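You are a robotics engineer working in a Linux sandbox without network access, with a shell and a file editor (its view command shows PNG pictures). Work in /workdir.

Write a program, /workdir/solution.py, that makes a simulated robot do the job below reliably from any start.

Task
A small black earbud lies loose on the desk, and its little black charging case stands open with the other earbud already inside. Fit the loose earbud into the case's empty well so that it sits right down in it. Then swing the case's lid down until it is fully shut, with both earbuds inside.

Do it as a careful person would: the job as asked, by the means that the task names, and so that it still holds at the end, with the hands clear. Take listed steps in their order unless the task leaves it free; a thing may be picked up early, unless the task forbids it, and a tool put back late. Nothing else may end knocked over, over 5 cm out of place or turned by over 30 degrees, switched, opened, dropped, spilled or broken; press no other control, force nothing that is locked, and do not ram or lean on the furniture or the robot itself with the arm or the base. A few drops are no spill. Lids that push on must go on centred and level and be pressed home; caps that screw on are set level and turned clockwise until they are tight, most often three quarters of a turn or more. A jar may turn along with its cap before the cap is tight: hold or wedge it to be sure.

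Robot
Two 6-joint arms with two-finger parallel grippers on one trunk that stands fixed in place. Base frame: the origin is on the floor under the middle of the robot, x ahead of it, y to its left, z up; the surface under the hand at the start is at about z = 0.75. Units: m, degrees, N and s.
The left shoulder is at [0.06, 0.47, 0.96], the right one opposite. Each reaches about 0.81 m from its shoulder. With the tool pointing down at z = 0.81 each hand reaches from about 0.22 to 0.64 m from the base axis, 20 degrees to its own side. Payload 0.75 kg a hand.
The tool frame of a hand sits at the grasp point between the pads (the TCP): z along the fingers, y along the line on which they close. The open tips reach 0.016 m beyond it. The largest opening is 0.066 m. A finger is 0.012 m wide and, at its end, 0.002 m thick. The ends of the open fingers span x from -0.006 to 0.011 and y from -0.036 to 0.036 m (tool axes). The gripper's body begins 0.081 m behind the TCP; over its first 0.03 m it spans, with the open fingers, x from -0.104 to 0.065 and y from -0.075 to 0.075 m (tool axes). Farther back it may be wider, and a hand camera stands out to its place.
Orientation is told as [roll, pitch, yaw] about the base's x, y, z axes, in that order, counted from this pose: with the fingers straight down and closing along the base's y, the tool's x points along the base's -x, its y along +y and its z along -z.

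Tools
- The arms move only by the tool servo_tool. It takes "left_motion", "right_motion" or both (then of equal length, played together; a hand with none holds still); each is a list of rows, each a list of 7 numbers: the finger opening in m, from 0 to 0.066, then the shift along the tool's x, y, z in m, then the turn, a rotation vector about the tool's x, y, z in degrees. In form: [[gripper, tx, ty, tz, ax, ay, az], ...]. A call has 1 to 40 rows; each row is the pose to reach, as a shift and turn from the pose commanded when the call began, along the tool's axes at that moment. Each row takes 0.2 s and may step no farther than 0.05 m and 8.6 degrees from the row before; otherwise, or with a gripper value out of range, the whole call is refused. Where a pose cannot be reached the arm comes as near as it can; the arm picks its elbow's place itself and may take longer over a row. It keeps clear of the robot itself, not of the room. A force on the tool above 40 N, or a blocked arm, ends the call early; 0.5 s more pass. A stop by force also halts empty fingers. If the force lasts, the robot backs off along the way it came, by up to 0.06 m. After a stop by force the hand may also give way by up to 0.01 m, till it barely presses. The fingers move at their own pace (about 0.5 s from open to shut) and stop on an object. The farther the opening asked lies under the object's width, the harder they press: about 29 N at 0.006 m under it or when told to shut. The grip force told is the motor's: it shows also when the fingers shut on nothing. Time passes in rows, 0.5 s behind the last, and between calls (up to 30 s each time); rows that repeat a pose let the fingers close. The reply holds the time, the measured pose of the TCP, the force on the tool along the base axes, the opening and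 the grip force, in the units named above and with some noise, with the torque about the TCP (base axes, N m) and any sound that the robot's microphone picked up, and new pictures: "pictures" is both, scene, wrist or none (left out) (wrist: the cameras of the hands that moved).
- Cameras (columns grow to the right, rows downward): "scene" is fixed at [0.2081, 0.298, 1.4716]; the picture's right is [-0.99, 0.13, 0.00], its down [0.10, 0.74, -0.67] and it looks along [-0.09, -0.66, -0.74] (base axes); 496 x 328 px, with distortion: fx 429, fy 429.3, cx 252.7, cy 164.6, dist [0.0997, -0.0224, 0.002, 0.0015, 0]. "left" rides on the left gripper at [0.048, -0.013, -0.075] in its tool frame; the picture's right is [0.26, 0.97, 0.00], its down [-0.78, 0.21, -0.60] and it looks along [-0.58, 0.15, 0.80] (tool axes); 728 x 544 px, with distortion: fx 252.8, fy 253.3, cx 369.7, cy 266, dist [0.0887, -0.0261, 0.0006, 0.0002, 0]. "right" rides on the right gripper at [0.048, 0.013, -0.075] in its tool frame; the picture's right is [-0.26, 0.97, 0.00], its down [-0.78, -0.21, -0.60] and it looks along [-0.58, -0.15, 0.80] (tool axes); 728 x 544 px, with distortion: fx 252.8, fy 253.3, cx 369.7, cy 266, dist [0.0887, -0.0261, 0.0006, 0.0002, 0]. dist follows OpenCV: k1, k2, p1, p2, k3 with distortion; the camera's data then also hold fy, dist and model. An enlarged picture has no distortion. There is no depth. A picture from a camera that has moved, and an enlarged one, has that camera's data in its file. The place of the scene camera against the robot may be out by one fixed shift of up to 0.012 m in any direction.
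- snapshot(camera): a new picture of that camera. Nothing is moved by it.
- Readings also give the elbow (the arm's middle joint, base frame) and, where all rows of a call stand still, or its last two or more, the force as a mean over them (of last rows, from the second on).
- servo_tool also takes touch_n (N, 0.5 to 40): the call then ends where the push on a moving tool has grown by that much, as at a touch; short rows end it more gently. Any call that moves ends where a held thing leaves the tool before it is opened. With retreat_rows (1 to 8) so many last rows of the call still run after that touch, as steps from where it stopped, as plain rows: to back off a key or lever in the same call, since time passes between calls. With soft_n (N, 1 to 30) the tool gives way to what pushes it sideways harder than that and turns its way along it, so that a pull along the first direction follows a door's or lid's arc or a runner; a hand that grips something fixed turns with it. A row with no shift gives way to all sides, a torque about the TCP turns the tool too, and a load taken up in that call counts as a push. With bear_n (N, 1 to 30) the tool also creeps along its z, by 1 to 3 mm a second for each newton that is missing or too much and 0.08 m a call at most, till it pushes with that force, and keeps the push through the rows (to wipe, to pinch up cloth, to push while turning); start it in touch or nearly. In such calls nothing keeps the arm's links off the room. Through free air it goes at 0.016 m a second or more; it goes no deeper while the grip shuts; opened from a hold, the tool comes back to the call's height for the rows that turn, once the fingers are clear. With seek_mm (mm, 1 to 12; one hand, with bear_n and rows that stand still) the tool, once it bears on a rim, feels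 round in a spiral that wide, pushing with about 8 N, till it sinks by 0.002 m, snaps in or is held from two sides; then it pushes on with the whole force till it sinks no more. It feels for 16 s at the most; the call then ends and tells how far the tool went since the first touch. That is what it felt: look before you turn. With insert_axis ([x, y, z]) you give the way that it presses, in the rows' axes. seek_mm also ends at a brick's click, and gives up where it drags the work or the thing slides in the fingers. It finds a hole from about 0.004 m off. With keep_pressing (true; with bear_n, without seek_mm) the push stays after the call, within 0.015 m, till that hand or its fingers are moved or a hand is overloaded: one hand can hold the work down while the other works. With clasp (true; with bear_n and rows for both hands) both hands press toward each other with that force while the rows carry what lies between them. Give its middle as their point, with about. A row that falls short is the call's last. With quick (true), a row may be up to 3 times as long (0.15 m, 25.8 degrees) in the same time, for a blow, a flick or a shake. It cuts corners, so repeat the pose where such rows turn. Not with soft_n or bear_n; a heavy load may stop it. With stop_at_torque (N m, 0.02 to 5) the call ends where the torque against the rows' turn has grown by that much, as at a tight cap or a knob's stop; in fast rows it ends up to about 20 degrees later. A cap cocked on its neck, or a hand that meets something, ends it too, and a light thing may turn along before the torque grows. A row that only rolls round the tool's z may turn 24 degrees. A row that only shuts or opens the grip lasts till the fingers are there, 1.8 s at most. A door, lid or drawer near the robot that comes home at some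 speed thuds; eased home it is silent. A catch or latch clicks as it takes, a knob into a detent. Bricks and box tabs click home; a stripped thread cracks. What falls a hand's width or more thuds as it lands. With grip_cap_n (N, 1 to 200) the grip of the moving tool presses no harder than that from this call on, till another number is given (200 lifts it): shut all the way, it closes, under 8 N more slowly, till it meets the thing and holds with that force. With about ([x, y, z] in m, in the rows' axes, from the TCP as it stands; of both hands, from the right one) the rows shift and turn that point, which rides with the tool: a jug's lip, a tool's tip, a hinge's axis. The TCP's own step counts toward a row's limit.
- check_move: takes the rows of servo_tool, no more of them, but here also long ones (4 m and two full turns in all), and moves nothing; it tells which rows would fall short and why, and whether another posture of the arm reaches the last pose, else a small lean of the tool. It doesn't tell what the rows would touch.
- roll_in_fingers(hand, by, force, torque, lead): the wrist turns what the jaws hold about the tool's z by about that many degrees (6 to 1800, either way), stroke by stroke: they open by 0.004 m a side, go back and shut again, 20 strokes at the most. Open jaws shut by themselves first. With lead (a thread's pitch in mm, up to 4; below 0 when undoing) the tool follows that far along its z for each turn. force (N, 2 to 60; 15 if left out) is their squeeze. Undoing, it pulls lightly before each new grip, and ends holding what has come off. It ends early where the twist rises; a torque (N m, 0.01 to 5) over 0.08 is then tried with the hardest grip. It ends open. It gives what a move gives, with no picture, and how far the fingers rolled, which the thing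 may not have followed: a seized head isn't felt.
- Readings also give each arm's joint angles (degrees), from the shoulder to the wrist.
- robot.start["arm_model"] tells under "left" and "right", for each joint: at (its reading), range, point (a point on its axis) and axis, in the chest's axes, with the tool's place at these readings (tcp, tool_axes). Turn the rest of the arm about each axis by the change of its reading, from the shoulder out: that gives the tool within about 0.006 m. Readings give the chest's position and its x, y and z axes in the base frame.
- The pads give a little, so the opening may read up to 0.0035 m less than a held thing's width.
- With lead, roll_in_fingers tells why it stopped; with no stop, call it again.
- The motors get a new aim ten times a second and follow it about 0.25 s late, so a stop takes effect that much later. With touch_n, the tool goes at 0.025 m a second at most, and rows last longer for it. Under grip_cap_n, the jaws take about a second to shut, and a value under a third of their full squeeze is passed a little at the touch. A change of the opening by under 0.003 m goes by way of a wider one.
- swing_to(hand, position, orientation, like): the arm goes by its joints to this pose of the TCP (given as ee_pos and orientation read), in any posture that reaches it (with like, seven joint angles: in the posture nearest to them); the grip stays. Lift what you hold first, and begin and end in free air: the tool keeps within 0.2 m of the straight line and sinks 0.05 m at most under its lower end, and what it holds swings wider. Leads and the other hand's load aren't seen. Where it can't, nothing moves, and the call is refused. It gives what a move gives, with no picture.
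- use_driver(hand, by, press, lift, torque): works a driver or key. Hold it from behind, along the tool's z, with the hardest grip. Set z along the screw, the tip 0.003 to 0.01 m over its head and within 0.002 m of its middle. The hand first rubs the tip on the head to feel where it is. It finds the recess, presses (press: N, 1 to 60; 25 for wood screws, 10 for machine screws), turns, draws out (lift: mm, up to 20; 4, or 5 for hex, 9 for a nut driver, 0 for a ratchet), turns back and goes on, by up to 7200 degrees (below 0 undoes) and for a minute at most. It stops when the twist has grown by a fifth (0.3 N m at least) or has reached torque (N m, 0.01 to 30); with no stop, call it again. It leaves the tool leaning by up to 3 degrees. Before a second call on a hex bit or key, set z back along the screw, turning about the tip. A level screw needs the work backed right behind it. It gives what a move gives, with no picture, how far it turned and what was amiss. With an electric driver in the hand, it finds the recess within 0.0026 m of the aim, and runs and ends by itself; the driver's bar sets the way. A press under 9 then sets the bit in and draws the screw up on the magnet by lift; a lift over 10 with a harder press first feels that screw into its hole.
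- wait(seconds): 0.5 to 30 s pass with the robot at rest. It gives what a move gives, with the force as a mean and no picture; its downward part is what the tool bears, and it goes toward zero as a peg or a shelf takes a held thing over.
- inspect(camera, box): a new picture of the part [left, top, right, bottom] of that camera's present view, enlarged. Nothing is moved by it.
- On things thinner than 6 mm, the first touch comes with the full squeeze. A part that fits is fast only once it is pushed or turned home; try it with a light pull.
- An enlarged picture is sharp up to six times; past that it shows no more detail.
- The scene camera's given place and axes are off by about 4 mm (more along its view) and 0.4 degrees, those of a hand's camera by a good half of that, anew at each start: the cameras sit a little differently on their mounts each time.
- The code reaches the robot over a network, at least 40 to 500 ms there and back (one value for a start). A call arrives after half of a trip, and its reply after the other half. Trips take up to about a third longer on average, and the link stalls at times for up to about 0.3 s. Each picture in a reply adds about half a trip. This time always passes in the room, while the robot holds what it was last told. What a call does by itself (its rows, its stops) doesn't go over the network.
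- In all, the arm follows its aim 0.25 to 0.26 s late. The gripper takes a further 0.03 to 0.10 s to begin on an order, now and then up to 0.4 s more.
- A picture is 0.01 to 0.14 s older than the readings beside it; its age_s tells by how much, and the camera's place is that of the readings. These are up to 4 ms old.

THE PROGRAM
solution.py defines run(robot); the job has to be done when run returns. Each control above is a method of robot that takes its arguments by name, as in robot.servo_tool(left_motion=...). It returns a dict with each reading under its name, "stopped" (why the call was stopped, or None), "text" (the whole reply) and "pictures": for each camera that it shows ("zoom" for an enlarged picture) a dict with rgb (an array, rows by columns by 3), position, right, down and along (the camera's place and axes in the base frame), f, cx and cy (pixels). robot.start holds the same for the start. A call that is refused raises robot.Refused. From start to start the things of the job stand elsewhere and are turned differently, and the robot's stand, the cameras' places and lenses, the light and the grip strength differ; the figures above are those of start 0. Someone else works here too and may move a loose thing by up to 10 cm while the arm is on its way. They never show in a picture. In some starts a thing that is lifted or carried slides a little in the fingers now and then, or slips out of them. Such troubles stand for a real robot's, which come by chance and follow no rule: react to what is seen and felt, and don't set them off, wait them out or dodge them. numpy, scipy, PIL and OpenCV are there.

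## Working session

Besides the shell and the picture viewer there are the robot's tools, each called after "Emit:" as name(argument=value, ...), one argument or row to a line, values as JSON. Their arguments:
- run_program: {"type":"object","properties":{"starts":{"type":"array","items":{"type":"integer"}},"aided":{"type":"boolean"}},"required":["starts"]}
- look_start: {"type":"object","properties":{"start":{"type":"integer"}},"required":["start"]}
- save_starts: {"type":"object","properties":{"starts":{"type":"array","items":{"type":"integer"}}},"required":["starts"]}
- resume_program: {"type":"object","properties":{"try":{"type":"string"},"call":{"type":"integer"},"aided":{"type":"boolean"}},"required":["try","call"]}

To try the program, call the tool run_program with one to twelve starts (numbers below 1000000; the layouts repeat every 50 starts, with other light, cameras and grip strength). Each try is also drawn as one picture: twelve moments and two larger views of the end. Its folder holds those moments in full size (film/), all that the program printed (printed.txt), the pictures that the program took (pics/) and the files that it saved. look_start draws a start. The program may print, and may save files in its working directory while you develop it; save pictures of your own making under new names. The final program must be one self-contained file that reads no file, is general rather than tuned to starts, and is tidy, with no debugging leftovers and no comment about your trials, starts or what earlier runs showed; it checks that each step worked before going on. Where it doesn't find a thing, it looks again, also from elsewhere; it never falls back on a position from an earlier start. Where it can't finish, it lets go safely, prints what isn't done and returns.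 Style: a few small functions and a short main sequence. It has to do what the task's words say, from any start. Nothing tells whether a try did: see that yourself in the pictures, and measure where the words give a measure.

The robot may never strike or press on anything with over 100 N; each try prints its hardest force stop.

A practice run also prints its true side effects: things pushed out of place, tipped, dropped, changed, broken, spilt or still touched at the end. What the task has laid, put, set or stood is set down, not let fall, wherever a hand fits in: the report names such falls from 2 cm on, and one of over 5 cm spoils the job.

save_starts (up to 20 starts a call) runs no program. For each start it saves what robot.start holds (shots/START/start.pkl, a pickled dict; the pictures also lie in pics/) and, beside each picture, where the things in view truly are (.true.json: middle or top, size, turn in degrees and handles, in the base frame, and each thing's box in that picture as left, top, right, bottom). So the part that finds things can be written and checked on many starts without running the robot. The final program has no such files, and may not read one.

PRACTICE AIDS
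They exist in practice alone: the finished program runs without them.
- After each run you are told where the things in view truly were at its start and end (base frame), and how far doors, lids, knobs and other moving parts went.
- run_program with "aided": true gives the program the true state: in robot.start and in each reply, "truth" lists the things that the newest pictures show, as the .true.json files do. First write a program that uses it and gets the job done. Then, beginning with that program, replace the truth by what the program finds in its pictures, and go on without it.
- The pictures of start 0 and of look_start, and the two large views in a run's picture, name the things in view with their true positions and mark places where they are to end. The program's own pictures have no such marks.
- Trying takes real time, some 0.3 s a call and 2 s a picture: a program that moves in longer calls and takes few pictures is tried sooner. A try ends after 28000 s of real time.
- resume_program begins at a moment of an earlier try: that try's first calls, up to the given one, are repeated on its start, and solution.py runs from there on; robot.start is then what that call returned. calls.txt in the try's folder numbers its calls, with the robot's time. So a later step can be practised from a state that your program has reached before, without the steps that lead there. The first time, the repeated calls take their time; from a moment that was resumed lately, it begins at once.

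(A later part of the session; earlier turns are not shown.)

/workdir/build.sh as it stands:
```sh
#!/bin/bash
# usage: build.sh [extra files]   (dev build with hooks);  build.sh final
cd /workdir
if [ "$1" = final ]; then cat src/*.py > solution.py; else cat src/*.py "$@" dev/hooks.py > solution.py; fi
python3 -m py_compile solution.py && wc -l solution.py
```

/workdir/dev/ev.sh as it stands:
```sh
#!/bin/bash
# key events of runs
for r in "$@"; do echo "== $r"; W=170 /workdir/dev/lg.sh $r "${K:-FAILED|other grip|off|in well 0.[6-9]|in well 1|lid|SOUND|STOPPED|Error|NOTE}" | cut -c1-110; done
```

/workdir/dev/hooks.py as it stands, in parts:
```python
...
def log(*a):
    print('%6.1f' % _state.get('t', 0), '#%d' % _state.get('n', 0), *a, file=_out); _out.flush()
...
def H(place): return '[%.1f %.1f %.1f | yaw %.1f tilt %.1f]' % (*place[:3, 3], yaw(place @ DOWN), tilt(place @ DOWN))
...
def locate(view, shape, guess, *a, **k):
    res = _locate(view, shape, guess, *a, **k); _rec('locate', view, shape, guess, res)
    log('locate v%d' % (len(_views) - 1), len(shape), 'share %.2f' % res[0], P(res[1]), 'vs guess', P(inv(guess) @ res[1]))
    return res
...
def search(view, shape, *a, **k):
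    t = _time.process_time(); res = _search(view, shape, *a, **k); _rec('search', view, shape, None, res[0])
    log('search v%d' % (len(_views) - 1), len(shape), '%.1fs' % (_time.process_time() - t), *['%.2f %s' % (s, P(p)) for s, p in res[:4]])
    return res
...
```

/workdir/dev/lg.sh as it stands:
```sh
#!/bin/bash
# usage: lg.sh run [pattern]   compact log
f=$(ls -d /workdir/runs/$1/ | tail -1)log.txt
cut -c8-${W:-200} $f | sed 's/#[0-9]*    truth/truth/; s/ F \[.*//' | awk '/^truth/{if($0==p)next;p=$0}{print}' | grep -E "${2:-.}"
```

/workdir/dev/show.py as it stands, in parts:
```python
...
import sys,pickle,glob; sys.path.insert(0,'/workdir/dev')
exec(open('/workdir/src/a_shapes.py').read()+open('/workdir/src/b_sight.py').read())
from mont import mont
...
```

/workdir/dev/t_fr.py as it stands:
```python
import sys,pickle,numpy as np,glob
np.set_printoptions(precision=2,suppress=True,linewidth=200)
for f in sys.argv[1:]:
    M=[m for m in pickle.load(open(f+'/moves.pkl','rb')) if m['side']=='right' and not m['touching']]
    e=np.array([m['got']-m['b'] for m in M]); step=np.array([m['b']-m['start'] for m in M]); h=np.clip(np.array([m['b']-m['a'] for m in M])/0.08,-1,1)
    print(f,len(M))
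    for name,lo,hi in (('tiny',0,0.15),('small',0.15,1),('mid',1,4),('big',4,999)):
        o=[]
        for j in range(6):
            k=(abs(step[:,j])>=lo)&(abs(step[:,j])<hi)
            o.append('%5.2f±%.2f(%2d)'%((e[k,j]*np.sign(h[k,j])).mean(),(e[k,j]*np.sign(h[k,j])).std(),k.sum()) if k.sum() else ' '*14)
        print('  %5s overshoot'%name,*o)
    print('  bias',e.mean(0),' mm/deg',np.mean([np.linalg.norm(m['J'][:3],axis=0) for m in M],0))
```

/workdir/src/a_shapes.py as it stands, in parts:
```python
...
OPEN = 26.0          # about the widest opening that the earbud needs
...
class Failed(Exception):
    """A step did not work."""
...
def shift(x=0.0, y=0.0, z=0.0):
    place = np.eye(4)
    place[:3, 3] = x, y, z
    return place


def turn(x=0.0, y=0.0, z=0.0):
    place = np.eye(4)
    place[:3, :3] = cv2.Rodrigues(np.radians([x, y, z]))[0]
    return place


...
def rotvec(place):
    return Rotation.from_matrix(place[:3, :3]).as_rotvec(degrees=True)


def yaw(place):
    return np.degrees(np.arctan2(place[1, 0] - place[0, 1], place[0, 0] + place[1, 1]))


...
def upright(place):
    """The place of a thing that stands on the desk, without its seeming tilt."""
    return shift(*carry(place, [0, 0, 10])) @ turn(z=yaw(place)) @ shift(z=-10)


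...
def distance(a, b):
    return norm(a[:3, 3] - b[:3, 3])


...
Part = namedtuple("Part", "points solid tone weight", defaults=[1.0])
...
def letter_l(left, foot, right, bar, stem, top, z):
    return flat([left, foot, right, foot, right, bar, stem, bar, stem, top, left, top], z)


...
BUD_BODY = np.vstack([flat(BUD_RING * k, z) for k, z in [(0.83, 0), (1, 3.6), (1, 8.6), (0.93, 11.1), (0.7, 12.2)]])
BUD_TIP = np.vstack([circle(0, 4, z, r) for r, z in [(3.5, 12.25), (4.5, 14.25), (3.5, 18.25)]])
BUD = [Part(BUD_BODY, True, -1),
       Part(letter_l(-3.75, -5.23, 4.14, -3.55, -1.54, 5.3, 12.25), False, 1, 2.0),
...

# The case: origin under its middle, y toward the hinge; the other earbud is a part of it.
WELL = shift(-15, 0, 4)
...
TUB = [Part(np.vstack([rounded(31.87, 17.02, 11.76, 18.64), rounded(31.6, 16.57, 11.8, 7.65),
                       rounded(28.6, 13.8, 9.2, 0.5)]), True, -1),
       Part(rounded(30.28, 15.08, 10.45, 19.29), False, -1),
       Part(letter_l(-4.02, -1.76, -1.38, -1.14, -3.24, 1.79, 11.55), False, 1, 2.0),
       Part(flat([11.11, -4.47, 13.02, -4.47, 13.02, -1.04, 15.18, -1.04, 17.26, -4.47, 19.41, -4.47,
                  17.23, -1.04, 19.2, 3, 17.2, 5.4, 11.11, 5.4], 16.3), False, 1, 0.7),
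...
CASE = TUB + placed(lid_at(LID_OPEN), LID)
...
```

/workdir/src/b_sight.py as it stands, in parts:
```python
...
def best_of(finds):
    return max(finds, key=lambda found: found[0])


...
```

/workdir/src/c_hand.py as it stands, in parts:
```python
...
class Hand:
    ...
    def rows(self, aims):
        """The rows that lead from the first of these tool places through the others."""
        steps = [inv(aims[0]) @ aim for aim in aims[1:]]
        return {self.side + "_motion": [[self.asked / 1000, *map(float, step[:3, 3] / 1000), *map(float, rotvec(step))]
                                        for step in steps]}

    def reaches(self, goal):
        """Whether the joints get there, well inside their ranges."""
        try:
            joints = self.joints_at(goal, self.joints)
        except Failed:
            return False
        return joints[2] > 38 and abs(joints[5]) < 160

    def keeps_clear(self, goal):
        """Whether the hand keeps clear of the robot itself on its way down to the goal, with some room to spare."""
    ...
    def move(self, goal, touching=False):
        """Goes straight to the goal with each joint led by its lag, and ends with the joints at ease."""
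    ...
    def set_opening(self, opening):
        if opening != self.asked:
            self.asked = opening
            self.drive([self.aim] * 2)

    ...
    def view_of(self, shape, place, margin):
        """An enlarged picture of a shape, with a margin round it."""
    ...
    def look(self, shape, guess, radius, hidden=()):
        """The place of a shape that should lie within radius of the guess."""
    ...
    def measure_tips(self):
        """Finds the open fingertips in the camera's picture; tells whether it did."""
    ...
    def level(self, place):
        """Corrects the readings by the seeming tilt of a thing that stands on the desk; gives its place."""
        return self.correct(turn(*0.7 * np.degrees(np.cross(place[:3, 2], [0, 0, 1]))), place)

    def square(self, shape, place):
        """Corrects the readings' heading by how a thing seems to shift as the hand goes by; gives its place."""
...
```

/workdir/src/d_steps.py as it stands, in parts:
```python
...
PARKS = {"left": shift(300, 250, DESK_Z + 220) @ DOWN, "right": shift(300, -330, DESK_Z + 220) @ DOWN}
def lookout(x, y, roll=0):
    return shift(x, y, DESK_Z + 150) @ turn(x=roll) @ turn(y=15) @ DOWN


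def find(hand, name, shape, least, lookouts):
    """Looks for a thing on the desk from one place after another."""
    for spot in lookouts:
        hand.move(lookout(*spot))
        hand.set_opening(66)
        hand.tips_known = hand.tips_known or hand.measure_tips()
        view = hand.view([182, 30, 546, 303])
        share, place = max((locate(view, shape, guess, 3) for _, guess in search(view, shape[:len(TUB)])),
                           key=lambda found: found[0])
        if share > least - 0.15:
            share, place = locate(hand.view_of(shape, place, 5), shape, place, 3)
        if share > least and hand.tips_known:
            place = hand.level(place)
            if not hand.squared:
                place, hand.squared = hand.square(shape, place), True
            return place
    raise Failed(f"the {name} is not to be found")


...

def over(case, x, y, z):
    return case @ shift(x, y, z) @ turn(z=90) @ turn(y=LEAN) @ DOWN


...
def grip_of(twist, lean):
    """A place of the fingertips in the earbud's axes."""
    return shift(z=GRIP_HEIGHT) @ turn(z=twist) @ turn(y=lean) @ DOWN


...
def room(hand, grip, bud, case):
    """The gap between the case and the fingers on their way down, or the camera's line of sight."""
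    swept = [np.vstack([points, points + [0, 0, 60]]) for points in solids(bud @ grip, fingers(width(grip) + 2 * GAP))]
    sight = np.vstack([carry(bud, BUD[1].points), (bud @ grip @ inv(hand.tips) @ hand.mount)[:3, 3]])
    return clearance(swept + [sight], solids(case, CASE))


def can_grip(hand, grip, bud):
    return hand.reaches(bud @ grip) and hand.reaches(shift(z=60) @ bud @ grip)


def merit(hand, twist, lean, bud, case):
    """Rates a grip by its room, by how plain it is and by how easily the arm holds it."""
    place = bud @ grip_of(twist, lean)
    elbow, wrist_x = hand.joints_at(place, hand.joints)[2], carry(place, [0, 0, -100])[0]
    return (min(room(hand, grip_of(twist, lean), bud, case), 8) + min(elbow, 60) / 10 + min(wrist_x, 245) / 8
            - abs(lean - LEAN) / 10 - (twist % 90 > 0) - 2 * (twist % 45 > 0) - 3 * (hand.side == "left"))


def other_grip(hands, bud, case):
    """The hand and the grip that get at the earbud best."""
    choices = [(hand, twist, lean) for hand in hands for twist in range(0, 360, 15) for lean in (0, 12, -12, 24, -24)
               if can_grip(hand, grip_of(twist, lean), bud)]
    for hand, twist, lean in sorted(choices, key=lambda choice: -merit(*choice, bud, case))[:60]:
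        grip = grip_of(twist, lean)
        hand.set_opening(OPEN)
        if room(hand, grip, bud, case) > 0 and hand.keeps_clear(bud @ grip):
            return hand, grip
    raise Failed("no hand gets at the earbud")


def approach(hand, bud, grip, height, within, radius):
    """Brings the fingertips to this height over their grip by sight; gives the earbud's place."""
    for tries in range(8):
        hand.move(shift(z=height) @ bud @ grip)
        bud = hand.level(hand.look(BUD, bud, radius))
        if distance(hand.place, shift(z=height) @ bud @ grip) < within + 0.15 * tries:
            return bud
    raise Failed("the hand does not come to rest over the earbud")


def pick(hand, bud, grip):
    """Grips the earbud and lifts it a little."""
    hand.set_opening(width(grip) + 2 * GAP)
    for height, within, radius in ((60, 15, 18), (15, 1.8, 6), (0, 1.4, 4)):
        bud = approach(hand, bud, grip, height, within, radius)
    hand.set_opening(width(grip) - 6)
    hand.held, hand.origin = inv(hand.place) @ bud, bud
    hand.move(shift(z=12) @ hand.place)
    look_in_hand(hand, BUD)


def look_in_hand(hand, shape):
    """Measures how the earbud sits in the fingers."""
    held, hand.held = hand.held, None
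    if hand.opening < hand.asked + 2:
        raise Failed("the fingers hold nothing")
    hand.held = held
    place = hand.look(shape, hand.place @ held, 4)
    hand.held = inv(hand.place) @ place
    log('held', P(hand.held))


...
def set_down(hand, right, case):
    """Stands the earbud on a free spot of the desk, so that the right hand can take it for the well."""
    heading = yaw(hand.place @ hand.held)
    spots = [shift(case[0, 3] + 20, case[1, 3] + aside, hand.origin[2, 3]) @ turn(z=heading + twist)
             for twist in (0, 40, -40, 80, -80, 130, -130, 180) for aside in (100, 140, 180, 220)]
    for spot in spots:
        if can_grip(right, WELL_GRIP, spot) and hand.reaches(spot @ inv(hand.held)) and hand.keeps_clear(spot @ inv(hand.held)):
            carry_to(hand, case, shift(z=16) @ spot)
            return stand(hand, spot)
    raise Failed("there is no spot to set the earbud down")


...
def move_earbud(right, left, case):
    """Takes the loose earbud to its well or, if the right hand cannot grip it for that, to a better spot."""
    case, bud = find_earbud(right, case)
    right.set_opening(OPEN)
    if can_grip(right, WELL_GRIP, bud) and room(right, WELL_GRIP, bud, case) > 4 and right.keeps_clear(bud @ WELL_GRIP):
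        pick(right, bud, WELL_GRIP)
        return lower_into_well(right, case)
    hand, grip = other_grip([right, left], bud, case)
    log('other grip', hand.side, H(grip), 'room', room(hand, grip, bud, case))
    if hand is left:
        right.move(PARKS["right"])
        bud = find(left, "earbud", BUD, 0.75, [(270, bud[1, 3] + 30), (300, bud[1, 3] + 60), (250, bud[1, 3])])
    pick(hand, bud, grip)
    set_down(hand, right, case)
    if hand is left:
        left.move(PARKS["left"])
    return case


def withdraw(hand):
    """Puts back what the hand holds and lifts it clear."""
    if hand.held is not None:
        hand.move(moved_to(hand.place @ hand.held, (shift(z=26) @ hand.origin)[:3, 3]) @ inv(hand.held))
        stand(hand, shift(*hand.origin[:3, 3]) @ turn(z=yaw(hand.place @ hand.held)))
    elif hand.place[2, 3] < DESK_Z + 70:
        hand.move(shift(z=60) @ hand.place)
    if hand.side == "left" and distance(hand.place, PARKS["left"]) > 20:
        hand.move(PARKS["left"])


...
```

```bash
cd /workdir; python3 - <<'E'
p='src/a_shapes.py'; s=open(p).read()
a=s.index('BUD = [Part(BUD_BODY'); b=s.index('# The case: origin')
s=s[:a]+'''BUD_MARK = letter_l(-3.75, -5.23, 4.14, -3.55, -1.54, 5.3, 12.25)
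FAR_BUD = [Part(BUD_BODY, True, -1), Part(BUD_MARK, False, 1, 2.0), Part(BUD_TIP, True, 0)]
# From near by the glossy body's edge is unsure.
BUD = [Part(BUD_BODY, True, -1, 0.15), Part(BUD_MARK, False, 1, 2.0), Part(BUD_TIP, True, 0, 1.5)]

'''+s[b:]
open(p,'w').write(s)

p='src/c_hand.py'; s=open(p).read()
a=s.index('        steps = [inv(aims[0]) @ aim for aim in aims[1:]]'); b=s.index('    def reaches')
s=s[:a]+'''        rows, spin = [], np.zeros(3)
        for step in inv(aims[0]) @ aims[1:]:
            short = rotvec(step)
            spin = min(short, short * (1 - 360 / max(norm(short), 1)), key=lambda way: norm(way - spin))
            rows.append(np.r_[self.asked / 1000, step[:3, 3] / 1000, spin].tolist())
        return {self.side + "_motion": rows}

'''+s[b:]
s=s.replace("short * (1 - 360 / max(norm(short), 1))","short * (1 - 360 / (norm(short) + 1e-12))")
open(p,'w').write(s)

p='src/d_steps.py'; s=open(p).read()
s=s.replace('BUD_TOP','BUD')
a=s.index('def find(hand'); b=s.index('def over(')
s=s[:a]+'''def find(hand, from_afar, shape, lookouts):
    """Looks for a thing on the desk from one place after another."""
    for spot in lookouts:
        hand.move(lookout(*spot))
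        hand.set_opening(66)
        hand.tips_known = hand.tips_known or hand.measure_tips()
        view = hand.view([182, 30, 546, 303])
        share, place = best_of(locate(view, from_afar, guess, 3) for _, guess in search(view, from_afar[:len(TUB)]))
        if share > 0.55:
            share, place = locate(hand.view_of(shape, place, 5), shape, place, 3)
        if share > 0.7 and hand.tips_known:
            place = hand.level(place)
            if not hand.squared:
                place, hand.squared = hand.square(shape, place), True
            return place
    raise Failed(f"the {'open case' if shape is CASE else 'earbud'} is not to be found")


def find_case(hand):
    return find(hand, CASE, CASE, [(270, -190), (270, -80), (270, -290), (240, -140), (320, -140)])


def find_earbud(hand, case):
    """The places of the case and the loose earbud; if they are close, as seen together."""
    bud = find(hand, FAR_BUD, BUD, [(270, -30), (270, -170), (270, 40, 20), (320, -90), (240, -100), (300, -250)])
    if distance(bud, case) < 100:
        hand.move(lookout(*(bud + case)[:2, 3] / 2))
        case = hand.level(hand.look(CASE, case, 15))
        bud = upright(hand.look(BUD, bud, 15))
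    return case, bud


'''+s[b:]
s=s.replace(''' - 3 * (hand.side == "left"))''',')')
a=s.index('def other_grip('); b=s.index('def approach(')
s=s[:a]+'''def other_grip(hand, bud, case):
    """The grip with which the hand gets at the earbud best, or None."""
    hand.set_opening(OPEN)
    choices = [(twist, lean) for twist in range(0, 360, 15) for lean in (0, 12, -12, 24, -24)
               if can_grip(hand, grip_of(twist, lean), bud)]
    for twist, lean in sorted(choices, key=lambda choice: -merit(hand, *choice, bud, case)):
        grip = grip_of(twist, lean)
        if room(hand, grip, bud, case) > 0 and hand.keeps_clear(bud @ grip):
            return grip


'''+s[b:]
a=s.index('    hand, grip = other_grip([right'); b=s.index('def withdraw(')
s=s[:a]+'''    hand, grip = right, other_grip(right, bud, case)
    if grip is None:
        right.move(PARKS["right"])
        bud = find(left, FAR_BUD, BUD, [(270, bud[1, 3] + 30), (300, bud[1, 3] + 60), (250, bud[1, 3])])
        hand, grip = left, other_grip(left, bud, case)
    if grip is None:
        raise Failed("no hand gets at the earbud")
    log('other grip', hand.side, H(bud @ grip), 'room', room(hand, grip, bud, case))
    pick(hand, bud, grip)
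    set_down(hand, right, case)
    withdraw(hand)
    return case


'''+s[b:]
a=s.index('    heading = yaw(hand.place @ hand.held)'); b=s.index('    for spot in spots:')
s=s[:a]+'''    spots = [shift(case[0, 3] + 20, case[1, 3] + aside, hand.origin[2, 3]) @ turn(z=yaw(case) + twist)
             for twist in (0, 40, -40, 80, -80, 130, -130, 180) for aside in (100, 140, 180, 220)]
'''+s[b:]
s=s.replace('look_in_hand(hand, BUD)','look_in_hand(hand)').replace('def look_in_hand(hand, shape):','def look_in_hand(hand):').replace('place = hand.look(shape, hand.place @ held, 4)','place = hand.look(BUD, hand.place @ held, 4)')
open(p,'w').write(s)
E
./build.sh; grep -n "BUD_TOP\|BUD\[1\]" src/*.py; sed -i 's/BUD\[1\].points/BUD_MARK/' src/d_steps.py; ./build.sh
```

```text
859 solution.py
src/d_steps.py:74:    sight = np.vstack([carry(bud, BUD[1].points), (bud @ grip @ inv(hand.tips) @ hand.mount)[:3, 3]])
859 solution.py
```

Emit:
run_program(
  starts=[25,5,13,32,36],
  aided=true,
)

```text
start 25: the program ran to its end; ended at 192 s after 123 calls; force stops 0; side effects: none; picture: runs/021_start25/film.png
truly, at the start (base frame, m): left earbud middle [0.206, -0.082, 0.759], turned 130.0 degrees; left earbud well top [0.23, -0.135, 0.754], turned -88.0 degrees; earbud case lid middle [0.259, -0.15, 0.784], turned to 105.0 degrees (shut 0.0, open 105.0); keyboard menu key middle [0.337, -0.038, 0.759], slid to -0.0 (shut 0.0, open 0.002); keyboard right control key middle [0.336, -0.066, 0.759], slid to -0.0 (shut 0.0, open 0.002); keyboard right alt key middle [0.339, -0.01, 0.759], slid to -0.0 (shut 0.0, open 0.002); keyboard right shift key middle [0.355, -0.055, 0.759], slid to -0.0 (shut 0.0, open 0.002); keyboard left arrow key middle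 [0.334, -0.093, 0.759], slid to -0.0 (shut 0.0, open 0.002); keyboard slash key middle [0.357, -0.021, 0.759], slid to -0.0 (shut 0.0, open 0.002); keyboard dot key middle [0.358, -0.002, 0.759], slid to -0.0 (shut 0.0, open 0.002); keyboard down arrow key middle [0.333, -0.112, 0.759], slid to -0.0 (shut 0.0, open 0.002); keyboard enter key middle [0.373, -0.061, 0.759], slid to -0.0 (shut 0.0, open 0.002); keyboard quote key middle [0.375, -0.031, 0.759], slid to -0.0 (shut 0.0, open 0.002); keyboard comma key middle [0.359, 0.016, 0.759], slid to -0.0 (shut 0.0, open 0.002); keyboard semicolon key middle [0.376, -0.012, 0.759], slid to -0.0 (shut 0.0, open 0.002); keyboard up arrow key middle [0.352, -0.113, 0.759], slid to -0.0 (shut 0.0, open 0.002)
truly, at the end (base frame, m): left earbud middle [0.228, -0.133, 0.763], turned -90.0 degrees; left earbud well top [0.228, -0.132, 0.754], turned -88.0 degrees; earbud case lid middle [0.227, -0.147, 0.777], turned to -0.0 degrees (shut 0.0, open 105.0); upright mouse middle [0.398, -0.395, 0.792], turned -102.0 degrees; keyboard control key middle [0.35, 0.184, 0.759], slid to -0.0 (shut 0.0, open 0.002); keyboard shift key middle [0.368, 0.176, 0.759], slid to -0.0 (shut 0.0, open 0.002); keyboard function key middle [0.348, 0.158, 0.759], slid to -0.0 (shut 0.0, open 0.002); cord sleeve middle [0.266, 0.349, 0.758], turned -87.0 degrees; keyboard caps lock key middle [0.387, 0.179, 0.759], slid to -0.0 (shut 0.0, open 0.002); headphone lead middle [0.353, 0.353, 0.758]; mouse mat middle [0.396, -0.363, 0.751], turned -94.0 degrees; keyboard z key middle [0.366, 0.146, 0.759], slid to -0.0 (shut 0.0, open 0.002); keyboard alt key middle [0.347, 0.135, 0.759], slid to -0.0 (shut 0.0, open 0.002); keyboard tab key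 middle [0.405, 0.181, 0.759], slid to -0.0 (shut 0.0, open 0.002); keyboard a key middle [0.385, 0.154, 0.759], slid to -0.0 (shut 0.0, open 0.002); keyboard keypad enter key middle [0.337, -0.209, 0.759], slid to -0.0 (shut 0.0, open 0.002)
truly, parts that move: earbud case lid turns from 0 (shut) to 105 (open) degrees: 105 at the start, -0 to 105 on the way, -0 at the end; keyboard menu key slides from 0 (shut) to 2 (open) mm: -0 at the start, -0 to -0 on the way, -0 at the end; keyboard right control key slides from 0 (shut) to 2 (open) mm: -0 at the start, -0 to -0 on the way, -0 at the end; keyboard right alt key slides from 0 (shut) to 2 (open) mm: -0 at the start, -0 to -0 on the way, -0 at the end; keyboard right shift key slides from 0 (shut) to 2 (open) mm: -0 at the start, -0 to -0 on the way, -0 at the end; keyboard left arrow key slides from 0 (shut) to 2 (open) mm: -0 at the start, -0 to -0 on the way, -0 at the end; keyboard slash key slides from 0 (shut) to 2 (open) mm: -0 at the start, -0 to -0 on the way, -0 at the end; keyboard dot key slides from 0 (shut) to 2 (open) mm: -0 at the start, -0 to -0 on the way, -0 at the end

start 5: the program ran to its end; ended at 192 s after 105 calls; force stops 0; side effects: none; picture: runs/021_start5/film.png
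truly, at the start (base frame, m): left earbud middle [0.262, 0.078, 0.759], turned 175.0 degrees; left earbud well top [0.28, -0.135, 0.754], turned -88.0 degrees; earbud case lid middle [0.309, -0.15, 0.784], turned to 105.0 degrees (shut 0.0, open 105.0); keyboard keypad enter key middle [0.387, -0.209, 0.759], slid to -0.0 (shut 0.0, open 0.002); right earbud middle [0.28, -0.165, 0.763], turned -90.0 degrees; keyboard keypad dot key middle [0.379, -0.19, 0.759], slid to -0.0 (shut 0.0, open 0.002); keyboard keypad three key middle [0.397, -0.191, 0.759], slid to -0.0 (shut 0.0, open 0.002); earbud case middle [0.28, -0.15, 0.759], turned -90.0 degrees; keyboard keypad plus key middle [0.424, -0.211, 0.759], slid to -0.0 (shut 0.0, open 0.002); keyboard keypad zero key middle [0.38, -0.163, 0.759], slid to -0.0 (shut 0.0, open 0.002); keyboard keypad six key middle [0.416, -0.192, 0.759], slid to -0.0 (shut 0.0, open 0.002); keyboard keypad two key middle [0.398, -0.173, 0.759], slid to -0.0 (shut 0.0, open 0.002); upper mouse button middle [0.474, -0.408, 0.813], slid to -0.0 (shut 0.0, open 0.001); keyboard keypad five key middle [0.417, -0.174, 0.759], slid to -0.0 (shut 0.0, open 0.002); keyboard keypad nine key middle [0.434, -0.193, 0.759], slid to -0.0 (shut 0.0, open 0.002); keyboard keypad one key middle [0.399, -0.154, 0.759], slid to -0.0 (shut 0.0, open 0.002)
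truly, at the end (base frame, m): left earbud middle [0.276, -0.135, 0.763], turned -89.0 degrees; left earbud well top [0.276, -0.134, 0.754], turned -88.0 degrees; earbud case lid middle [0.276, -0.149, 0.777], turned to -0.0 degrees (shut 0.0, open 105.0); left monitor power button middle [0.493, -0.266, 1.101], slid to -0.0 (shut 0.0, open 0.002); cord sleeve middle [0.316, 0.349, 0.758], turned -87.0 degrees; upper mouse button middle [0.474, -0.408, 0.813], slid to -0.0 (shut 0.0, open 0.001); keyboard control key middle [0.4, 0.184, 0.759], slid to -0.0 (shut 0.0, open 0.002); upright mouse middle [0.448, -0.395, 0.792], turned -102.0 degrees; keyboard function key middle [0.398, 0.158, 0.759], slid to -0.0 (shut 0.0, open 0.002); keyboard shift key middle [0.418, 0.176, 0.759], slid to -0.0 (shut 0.0, open 0.002); keyboard keypad enter key middle [0.387, -0.209, 0.759], slid to -0.0 (shut 0.0, open 0.002); headphone lead middle [0.403, 0.353, 0.758]; keyboard alt key middle [0.397, 0.135, 0.759], slid to -0.0 (shut 0.0, open 0.002); mouse mat middle [0.446, -0.363, 0.751], turned -94.0 degrees; keyboard caps lock key middle [0.437, 0.179, 0.759], slid to -0.0 (shut 0.0, open 0.002); keyboard z key middle [0.416, 0.146, 0.759], slid to -0.0 (shut 0.0, open 0.002)
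truly, parts that move: earbud case lid turns from 0 (shut) to 105 (open) degrees: 105 at the start, -0 to 105 on the way, -0 at the end; keyboard keypad enter key slides from 0 (shut) to 2 (open) mm: -0 at the start, -0 to -0 on the way, -0 at the end; keyboard keypad dot key slides from 0 (shut) to 2 (open) mm: -0 at the start, -0 to -0 on the way, -0 at the end; keyboard keypad three key slides from 0 (shut) to 2 (open) mm: -0 at the start, -0 to -0 on the way, -0 at the end; keyboard keypad plus key slides from 0 (shut) to 2 (open) mm: -0 at the start, -0 to -0 on the way, -0 at the end; keyboard keypad zero key slides from 0 (shut) to 2 (open) mm: -0 at the start, -0 to -0 on the way, -0 at the end; keyboard keypad six key slides from 0 (shut) to 2 (open) mm: -0 at the start, -0 to -0 on the way, -0 at the end; keyboard keypad two key slides from 0 (shut) to 2 (open) mm: -0 at the start, -0 to -0 on the way, -0 at the end

start 13: the program ran to its end; ended at 206 s after 104 calls; force stops 0; side effects: none; picture: runs/021_start13/film.png
truly, at the start (base frame, m): left earbud middle [0.305, 0.083, 0.759], turned -47.0 degrees; left earbud well top [0.28, -0.135, 0.754], turned -88.0 degrees; earbud case lid middle [0.309, -0.15, 0.784], turned to 105.0 degrees (shut 0.0, open 105.0); left monitor power button middle [0.493, -0.266, 1.101], slid to -0.0 (shut 0.0, open 0.002); keyboard space key middle [0.393, 0.064, 0.759], slid to -0.0 (shut 0.0, open 0.002); keyboard n key middle [0.411, 0.053, 0.759], slid to -0.0 (shut 0.0, open 0.002); keyboard m key middle [0.41, 0.035, 0.759], slid to -0.0 (shut 0.0, open 0.002); keyboard b key middle [0.412, 0.072, 0.759], slid to -0.0 (shut 0.0, open 0.002); keyboard comma key middle [0.409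, 0.016, 0.759], slid to -0.0 (shut 0.0, open 0.002); keyboard v key middle [0.413, 0.09, 0.759], slid to -0.0 (shut 0.0, open 0.002); keyboard right alt key middle [0.389, -0.01, 0.759], slid to -0.0 (shut 0.0, open 0.002); keyboard j key middle [0.429, 0.043, 0.759], slid to -0.0 (shut 0.0, open 0.002); keyboard h key middle [0.43, 0.061, 0.759], slid to -0.0 (shut 0.0, open 0.002); keyboard dot key middle [0.408, -0.002, 0.759], slid to -0.0 (shut 0.0, open 0.002); keyboard k key middle [0.428, 0.025, 0.759], slid to -0.0 (shut 0.0, open 0.002); keyboard c key middle [0.414, 0.109, 0.759], slid to -0.0 (shut 0.0, open 0.002)
truly, at the end (base frame, m): left earbud middle [0.276, -0.135, 0.763], turned -90.0 degrees; left earbud well top [0.277, -0.134, 0.754], turned -88.0 degrees; earbud case lid middle [0.277, -0.149, 0.777], turned to -0.0 degrees (shut 0.0, open 105.0); left monitor power button middle [0.493, -0.266, 1.101], slid to -0.0 (shut 0.0, open 0.002); cord sleeve middle [0.316, 0.349, 0.758], turned -87.0 degrees; keyboard control key middle [0.4, 0.184, 0.759], slid to -0.0 (shut 0.0, open 0.002); upper mouse button middle [0.474, -0.408, 0.813], slid to -0.0 (shut 0.0, open 0.001); keyboard function key middle [0.398, 0.158, 0.759], slid to -0.0 (shut 0.0, open 0.002); upright mouse middle [0.448, -0.395, 0.792], turned -102.0 degrees; keyboard shift key middle [0.418, 0.176, 0.759], slid to -0.0 (shut 0.0, open 0.002); keyboard keypad enter key middle [0.387, -0.209, 0.759], slid to -0.0 (shut 0.0, open 0.002); headphone lead middle [0.403, 0.353, 0.758]; keyboard alt key middle [0.397, 0.135, 0.759], slid to -0.0 (shut 0.0, open 0.002); keyboard caps lock key middle [0.437, 0.179, 0.759], slid to -0.0 (shut 0.0, open 0.002); keyboard z key middle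 [0.416, 0.146, 0.759], slid to -0.0 (shut 0.0, open 0.002); keyboard keypad dot key middle [0.379, -0.19, 0.759], slid to -0.0 (shut 0.0, open 0.002)
truly, parts that move: earbud case lid turns from 0 (shut) to 105 (open) degrees: 105 at the start, -0 to 105 on the way, -0 at the end; left monitor power button slides from 0 (shut) to 2 (open) mm: -0 at the start, -0 to -0 on the way, -0 at the end; keyboard space key slides from 0 (shut) to 2 (open) mm: -0 at the start, -0 to -0 on the way, -0 at the end; keyboard n key slides from 0 (shut) to 2 (open) mm: -0 at the start, -0 to -0 on the way, -0 at the end; keyboard m key slides from 0 (shut) to 2 (open) mm: -0 at the start, -0 to -0 on the way, -0 at the end; keyboard b key slides from 0 (shut) to 2 (open) mm: -0 at the start, -0 to -0 on the way, -0 at the end; keyboard comma key slides from 0 (shut) to 2 (open) mm: -0 at the start, -0 to -0 on the way, -0 at the end; keyboard v key slides from 0 (shut) to 2 (open) mm: -0 at the start, -0 to -0 on the way, -0 at the end

start 32: the program ran to its end; ended at 192 s after 105 calls; force stops 0; side effects: none; picture: runs/021_start32/film.png
truly, at the start (base frame, m): left earbud middle [0.323, 0.08, 0.759], turned 71.0 degrees; left earbud well top [0.28, -0.135, 0.754], turned -88.0 degrees; earbud case lid middle [0.309, -0.15, 0.784], turned to 105.0 degrees (shut 0.0, open 105.0); keyboard keypad enter key middle [0.387, -0.209, 0.759], slid to -0.0 (shut 0.0, open 0.002); keyboard keypad dot key middle [0.379, -0.19, 0.759], slid to -0.0 (shut 0.0, open 0.002); keyboard keypad three key middle [0.397, -0.191, 0.759], slid to -0.0 (shut 0.0, open 0.002); right earbud middle [0.28, -0.165, 0.763], turned -90.0 degrees; keyboard keypad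 zero key middle [0.38, -0.163, 0.759], slid to -0.0 (shut 0.0, open 0.002); keyboard keypad plus key middle [0.424, -0.211, 0.759], slid to -0.0 (shut 0.0, open 0.002); keyboard keypad two key middle [0.398, -0.173, 0.759], slid to -0.0 (shut 0.0, open 0.002); keyboard keypad six key middle [0.416, -0.193, 0.759], slid to -0.0 (shut 0.0, open 0.002); keyboard space key middle [0.393, 0.064, 0.759], slid to -0.0 (shut 0.0, open 0.002); keyboard keypad five key middle [0.417, -0.174, 0.759], slid to -0.0 (shut 0.0, open 0.002); earbud case middle [0.28, -0.15, 0.759], turned -90.0 degrees; keyboard keypad one key middle [0.399, -0.155, 0.759], slid to -0.0 (shut 0.0, open 0.002); keyboard n key middle [0.411, 0.053, 0.759], slid to -0.0 (shut 0.0, open 0.002)
truly, at the end (base frame, m): left earbud middle [0.277, -0.135, 0.763], turned -91.0 degrees; left earbud well top [0.277, -0.133, 0.754], turned -88.0 degrees; earbud case lid middle [0.276, -0.148, 0.777], turned to -0.0 degrees (shut 0.0, open 105.0); left monitor power button middle [0.493, -0.266, 1.101], slid to -0.0 (shut 0.0, open 0.002); cord sleeve middle [0.316, 0.349, 0.758], turned -87.0 degrees; keyboard control key middle [0.4, 0.184, 0.759], slid to -0.0 (shut 0.0, open 0.002); keyboard function key middle [0.398, 0.158, 0.759], slid to -0.0 (shut 0.0, open 0.002); upright mouse middle [0.448, -0.395, 0.792], turned -102.0 degrees; keyboard shift key middle [0.418, 0.176, 0.759], slid to -0.0 (shut 0.0, open 0.002); keyboard keypad enter key middle [0.387, -0.209, 0.759], slid to -0.0 (shut 0.0, open 0.002); headphone lead middle [0.403, 0.353, 0.758]; keyboard alt key middle [0.397, 0.135, 0.759], slid to -0.0 (shut 0.0, open 0.002); keyboard keypad dot key middle [0.379, -0.19, 0.759], slid to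 -0.0 (shut 0.0, open 0.002); keyboard caps lock key middle [0.437, 0.179, 0.759], slid to -0.0 (shut 0.0, open 0.002); keyboard z key middle [0.416, 0.146, 0.759], slid to -0.0 (shut 0.0, open 0.002); mouse mat middle [0.446, -0.363, 0.751], turned -94.0 degrees
truly, parts that move: earbud case lid turns from 0 (shut) to 105 (open) degrees: 105 at the start, -0 to 105 on the way, -0 at the end; keyboard keypad enter key slides from 0 (shut) to 2 (open) mm: -0 at the start, -0 to -0 on the way, -0 at the end; keyboard keypad dot key slides from 0 (shut) to 2 (open) mm: -0 at the start, -0 to -0 on the way, -0 at the end; keyboard keypad three key slides from 0 (shut) to 2 (open) mm: -0 at the start, -0 to -0 on the way, -0 at the end; keyboard keypad zero key slides from 0 (shut) to 2 (open) mm: -0 at the start, -0 to -0 on the way, -0 at the end; keyboard keypad plus key slides from 0 (shut) to 2 (open) mm: -0 at the start, -0 to -0 on the way, -0 at the end; keyboard keypad two key slides from 0 (shut) to 2 (open) mm: -0 at the start, -0 to -0 on the way, -0 at the end; keyboard keypad six key slides from 0 (shut) to 2 (open) mm: -0 at the start, -0 to -0 on the way, -0 at the end

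start 36: the program ran to its end; ended at 156 s after 85 calls; force stops 0; side effects: none; picture: runs/021_start36/film.png
truly, at the start (base frame, m): left earbud middle [0.22, -0.098, 0.759], turned -106.0 degrees; left earbud well top [0.28, -0.135, 0.754], turned -88.0 degrees; earbud case lid middle [0.309, -0.15, 0.784], turned to 105.0 degrees (shut 0.0, open 105.0); keyboard right alt key middle [0.389, -0.01, 0.759], slid to -0.0 (shut 0.0, open 0.002); keyboard menu key middle [0.387, -0.038, 0.759], slid to -0.0 (shut 0.0, open 0.002); keyboard right control key middle [0.386, -0.066, 0.759], slid to -0.0 (shut 0.0, open 0.002); keyboard slash key middle [0.407, -0.021, 0.759], slid to -0.0 (shut 0.0, open 0.002); keyboard dot key middle [0.408, -0.002, 0.759], slid to -0.0 (shut 0.0, open 0.002); keyboard comma key middle [0.409, 0.016, 0.759], slid to -0.0 (shut 0.0, open 0.002); keyboard right shift key middle [0.405, -0.055, 0.759], slid to -0.0 (shut 0.0, open 0.002); keyboard space key middle [0.393, 0.064, 0.759], slid to -0.0 (shut 0.0, open 0.002); keyboard left arrow key middle [0.384, -0.093, 0.759], slid to -0.0 (shut 0.0, open 0.002); keyboard m key middle [0.41, 0.035, 0.759], slid to -0.0 (shut 0.0, open 0.002); keyboard semicolon key middle [0.426, -0.012, 0.759], slid to -0.0 (shut 0.0, open 0.002); keyboard n key middle [0.411, 0.053, 0.759], slid to -0.0 (shut 0.0, open 0.002); keyboard quote key middle [0.425, -0.031, 0.759], slid to -0.0 (shut 0.0, open 0.002)
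truly, at the end (base frame, m): left earbud middle [0.276, -0.134, 0.763], turned -89.0 degrees; left earbud well top [0.277, -0.133, 0.754], turned -87.0 degrees; earbud case lid middle [0.277, -0.148, 0.777], turned to -0.0 degrees (shut 0.0, open 105.0); cord sleeve middle [0.316, 0.349, 0.758], turned -87.0 degrees; keyboard control key middle [0.4, 0.184, 0.759], slid to -0.0 (shut 0.0, open 0.002); upright mouse middle [0.448, -0.395, 0.792], turned -102.0 degrees; keyboard function key middle [0.398, 0.158, 0.759], slid to -0.0 (shut 0.0, open 0.002); keyboard shift key middle [0.418, 0.176, 0.759], slid to -0.0 (shut 0.0, open 0.002); headphone lead middle [0.403, 0.353, 0.758]; keyboard keypad enter key middle [0.387, -0.209, 0.759], slid to -0.0 (shut 0.0, open 0.002); keyboard alt key middle [0.397, 0.135, 0.759], slid to -0.0 (shut 0.0, open 0.002); keyboard keypad dot key middle [0.379, -0.19, 0.759], slid to -0.0 (shut 0.0, open 0.002); keyboard caps lock key middle [0.437, 0.179, 0.759], slid to -0.0 (shut 0.0, open 0.002); right earbud middle [0.278, -0.163, 0.763], turned -90.0 degrees; mouse mat middle [0.446, -0.363, 0.751], turned -94.0 degrees; keyboard z key middle [0.416, 0.146, 0.759], slid to -0.0 (shut 0.0, open 0.002)
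truly, parts that move: earbud case lid turns from 0 (shut) to 105 (open) degrees: 105 at the start, -0 to 105 on the way, -0 at the end; keyboard right alt key slides from 0 (shut) to 2 (open) mm: -0 at the start, -0 to -0 on the way, -0 at the end; keyboard menu key slides from 0 (shut) to 2 (open) mm: -0 at the start, -0 to -0 on the way, -0 at the end; keyboard right control key slides from 0 (shut) to 2 (open) mm: -0 at the start, -0 to -0 on the way, -0 at the end; keyboard slash key slides from 0 (shut) to 2 (open) mm: -0 at the start, -0 to -0 on the way, -0 at the end; keyboard dot key slides from 0 (shut) to 2 (open) mm: -0 at the start, -0 to -0 on the way, -0 at the end; keyboard comma key slides from 0 (shut) to 2 (open) mm: -0 at the start, -0 to -0 on the way, -0 at the end; keyboard right shift key slides from 0 (shut) to 2 (open) mm: -0 at the start, -0 to -0 on the way, -0 at the end
FAILED a thing is not to be seen where it should be
```

```bash
cd /workdir; dev/ev.sh 021_start{25,5,13,32,36} | grep -v "check"; python3 dev/t_fr.py runs/021_start{5,13}; cat > dev/held.sh <<'E'
for r in "$@"; do echo -n "$r: "; /workdir/dev/lg.sh $r 'held' | awk '{printf "%s %s %s %s; ", $3,$4,$5,$9}' | tr -d '[]'; echo; done
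E
chmod +x dev/held.sh; dev/held.sh 021_start{25,5,13,32,36}
```

```text
== 021_start25
#35 other grip right [206.3 -75.9 740.5 | yaw 26.2 tilt 24.0] room 6.049798767908555
#98 off 22 [0.5 1.0 22.6 | -0.2 -0.2 0.1]
#101 off 12 [-0.8 0.6 12.9 | 0.0 0.3 -0.1]
#104 off 0 [0.3 0.4 1.3 | -0.2 0.2 -0.2]
#109 in well 0.93 [0.9 0.2 0.1 | 0.2 1.1 0.2]
#118 SOUND heard: click | 'click'
#122 lid [-1.9 -2.4 1.5 | 1.9 1.5 -0.3]
== 021_start5
#15 other grip right [262.2 80.0 760.8 | yaw -139.8 tilt 12.0] room 119.07167443577772
#80 off 22 [-0.4 0.8 21.9 | 0.3 0.2 -0.0]
#83 off 12 [0.5 -0.6 12.1 | -0.4 0.0 0.1]
#86 off 0 [-0.0 0.1 0.8 | -0.2 0.2 -0.0]
#91 in well 0.94 [0.8 -0.1 0.1 | 0.3 1.4 1.4]
#100 SOUND heard: click | 'click'
#104 lid [-0.5 -2.4 1.7 | 3.7 1.5 -0.1]
== 021_start13
#21 other grip right [308.6 81.5 757.9 | yaw -91.2 tilt 12.0] room 156.3208327238404
#79 off 22 [-0.7 -0.9 22.1 | -0.2 0.4 0.1]
#82 off 12 [0.1 0.2 13.8 | -0.1 0.1 -0.2]
#85 off 0 [0.7 -1.2 1.3 | -0.2 0.2 0.2]
#90 in well 0.93 [1.2 -1.3 0.1 | -0.0 1.0 0.1]
#100 SOUND heard: click | 'click'
#103 lid [-1.0 -4.3 1.8 | 1.2 1.1 0.4]
== 021_start32
#21 other grip right [320.7 70.7 752.3 | yaw 70.6 tilt 12.0] room 146.8129716383121
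#80 off 22 [-1.6 -0.1 22.3 | 0.2 0.3 0.2]
#83 off 12 [-0.6 0.3 12.8 | -0.2 0.5 -0.1]
#86 off 0 [0.3 0.1 1.1 | -0.1 0.2 -0.3]
#91 in well 0.93 [1.0 -0.0 0.2 | 0.3 1.1 -0.8]
#100 SOUND heard: click | 'click'
#104 lid [-1.1 -3.0 2.1 | 2.7 1.7 -0.3]
== 021_start36
#24 FAILED a thing is not to be seen where it should be
#60 off 22 [-0.3 0.7 21.9 | 0.5 -0.0 -0.2]
#63 off 12 [0.5 0.3 13.0 | -0.1 -0.0 -0.3]
#66 off 0 [0.4 -0.8 1.9 | -0.2 -2.0 0.0]
#71 in well 0.93 [0.9 -1.1 0.3 | 0.4 1.7 0.1]
#80 SOUND heard: click | 'click'
#84 lid [-2.5 -0.7 2.4 | 5.0 3.9 0.4]
runs/021_start5 43
   tiny overshoot  0.01±0.06(15)  0.10±0.09( 4)  0.01±0.10( 4) -0.03±0.07(15)  0.21±0.23( 3)  0.16±0.12( 5)
  small overshoot  0.00±0.09(12) -0.05±0.20( 9) -0.01±0.30(13)  0.05±0.14(18) -0.02±0.18(10)  0.01±0.16(19)
    mid overshoot -0.04±0.06( 5) -0.05±0.21(15) -0.07±0.24(10) -0.19±0.00( 1)  0.00±0.16(15) -0.14±0.19( 7)
    big overshoot  0.04±0.15(11)  0.11±0.25(15)  0.11±0.23(16) -0.07±0.16( 9) -0.01±0.17(15)  0.07±0.24(12)
  bias [-0.01  0.03 -0.02  0.    0.01 -0.01]  mm/deg [8.13 8.52 7.57 2.98 3.49 0.  ]
runs/021_start13 42
   tiny overshoot  0.01±0.04(16) -0.16±0.07( 4)  0.09±0.08( 3)  0.06±0.11(10)  0.18±0.00( 1)  0.01±0.13( 4)
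  small overshoot  0.03±0.04( 8)  0.00±0.09( 9)  0.01±0.21(11) -0.00±0.14(18)  0.13±0.22( 8)  0.00±0.23(18)
    mid overshoot  0.01±0.09( 6) -0.10±0.25(13) -0.06±0.18(13)  0.00±0.17( 4)  0.01±0.23(16)  0.01±0.19( 9)
    big overshoot -0.04±0.08(12)  0.05±0.15(16)  0.05±0.21(15) -0.10±0.22(10) -0.02±0.16(17) -0.08±0.27(11)
  bias [ 0.01  0.02 -0.02 -0.    0.01 -0.01]  mm/deg [8.12 8.49 7.62 2.92 3.49 0.  ]
021_start25: -3.7 -0.1 5.4 25.1; -3.7 -0.1 5.5 25.1; -1.0 -0.1 7.5 -5.7; -1.0 -0.1 7.4 -5.8; -1.1 -0.1 7.4 -6.2; -1.1 -0.1 7.4 -6.3; -1.1 -0.0 7.3 -6.3; 
021_start5: -1.5 0.0 8.1 -6.9; -1.5 0.1 8.1 -7.3; -0.6 -0.0 7.6 -5.7; -0.7 -0.0 7.5 -5.8; -0.8 -0.0 7.5 -6.6; -0.8 -0.1 7.5 -6.4; -0.7 -0.1 7.5 -6.3; 
021_start13: -2.4 -0.0 8.7 6.7; -2.2 0.1 8.5 6.4; -1.4 -0.0 7.3 -6.2; -1.5 -0.1 7.4 -6.4; -1.6 -0.1 7.3 -7.0; -1.6 -0.1 7.3 -7.1; -1.6 -0.1 7.2 -7.1; 
021_start32: 0.8 -0.1 7.8 0.2; 0.8 -0.0 7.9 0.3; -1.0 0.0 7.0 -7.0; -1.0 -0.0 7.0 -6.8; -1.1 -0.0 7.0 -7.1; -1.1 -0.0 7.0 -7.2; -1.1 0.0 7.0 -7.2; 
021_start36: -1.7 0.0 6.9 -6.6; -1.8 0.0 6.8 -6.8; -1.8 -0.0 6.8 -7.0; -1.8 -0.0 6.8 -7.0; -1.8 -0.3 6.5 -4.9; 
```

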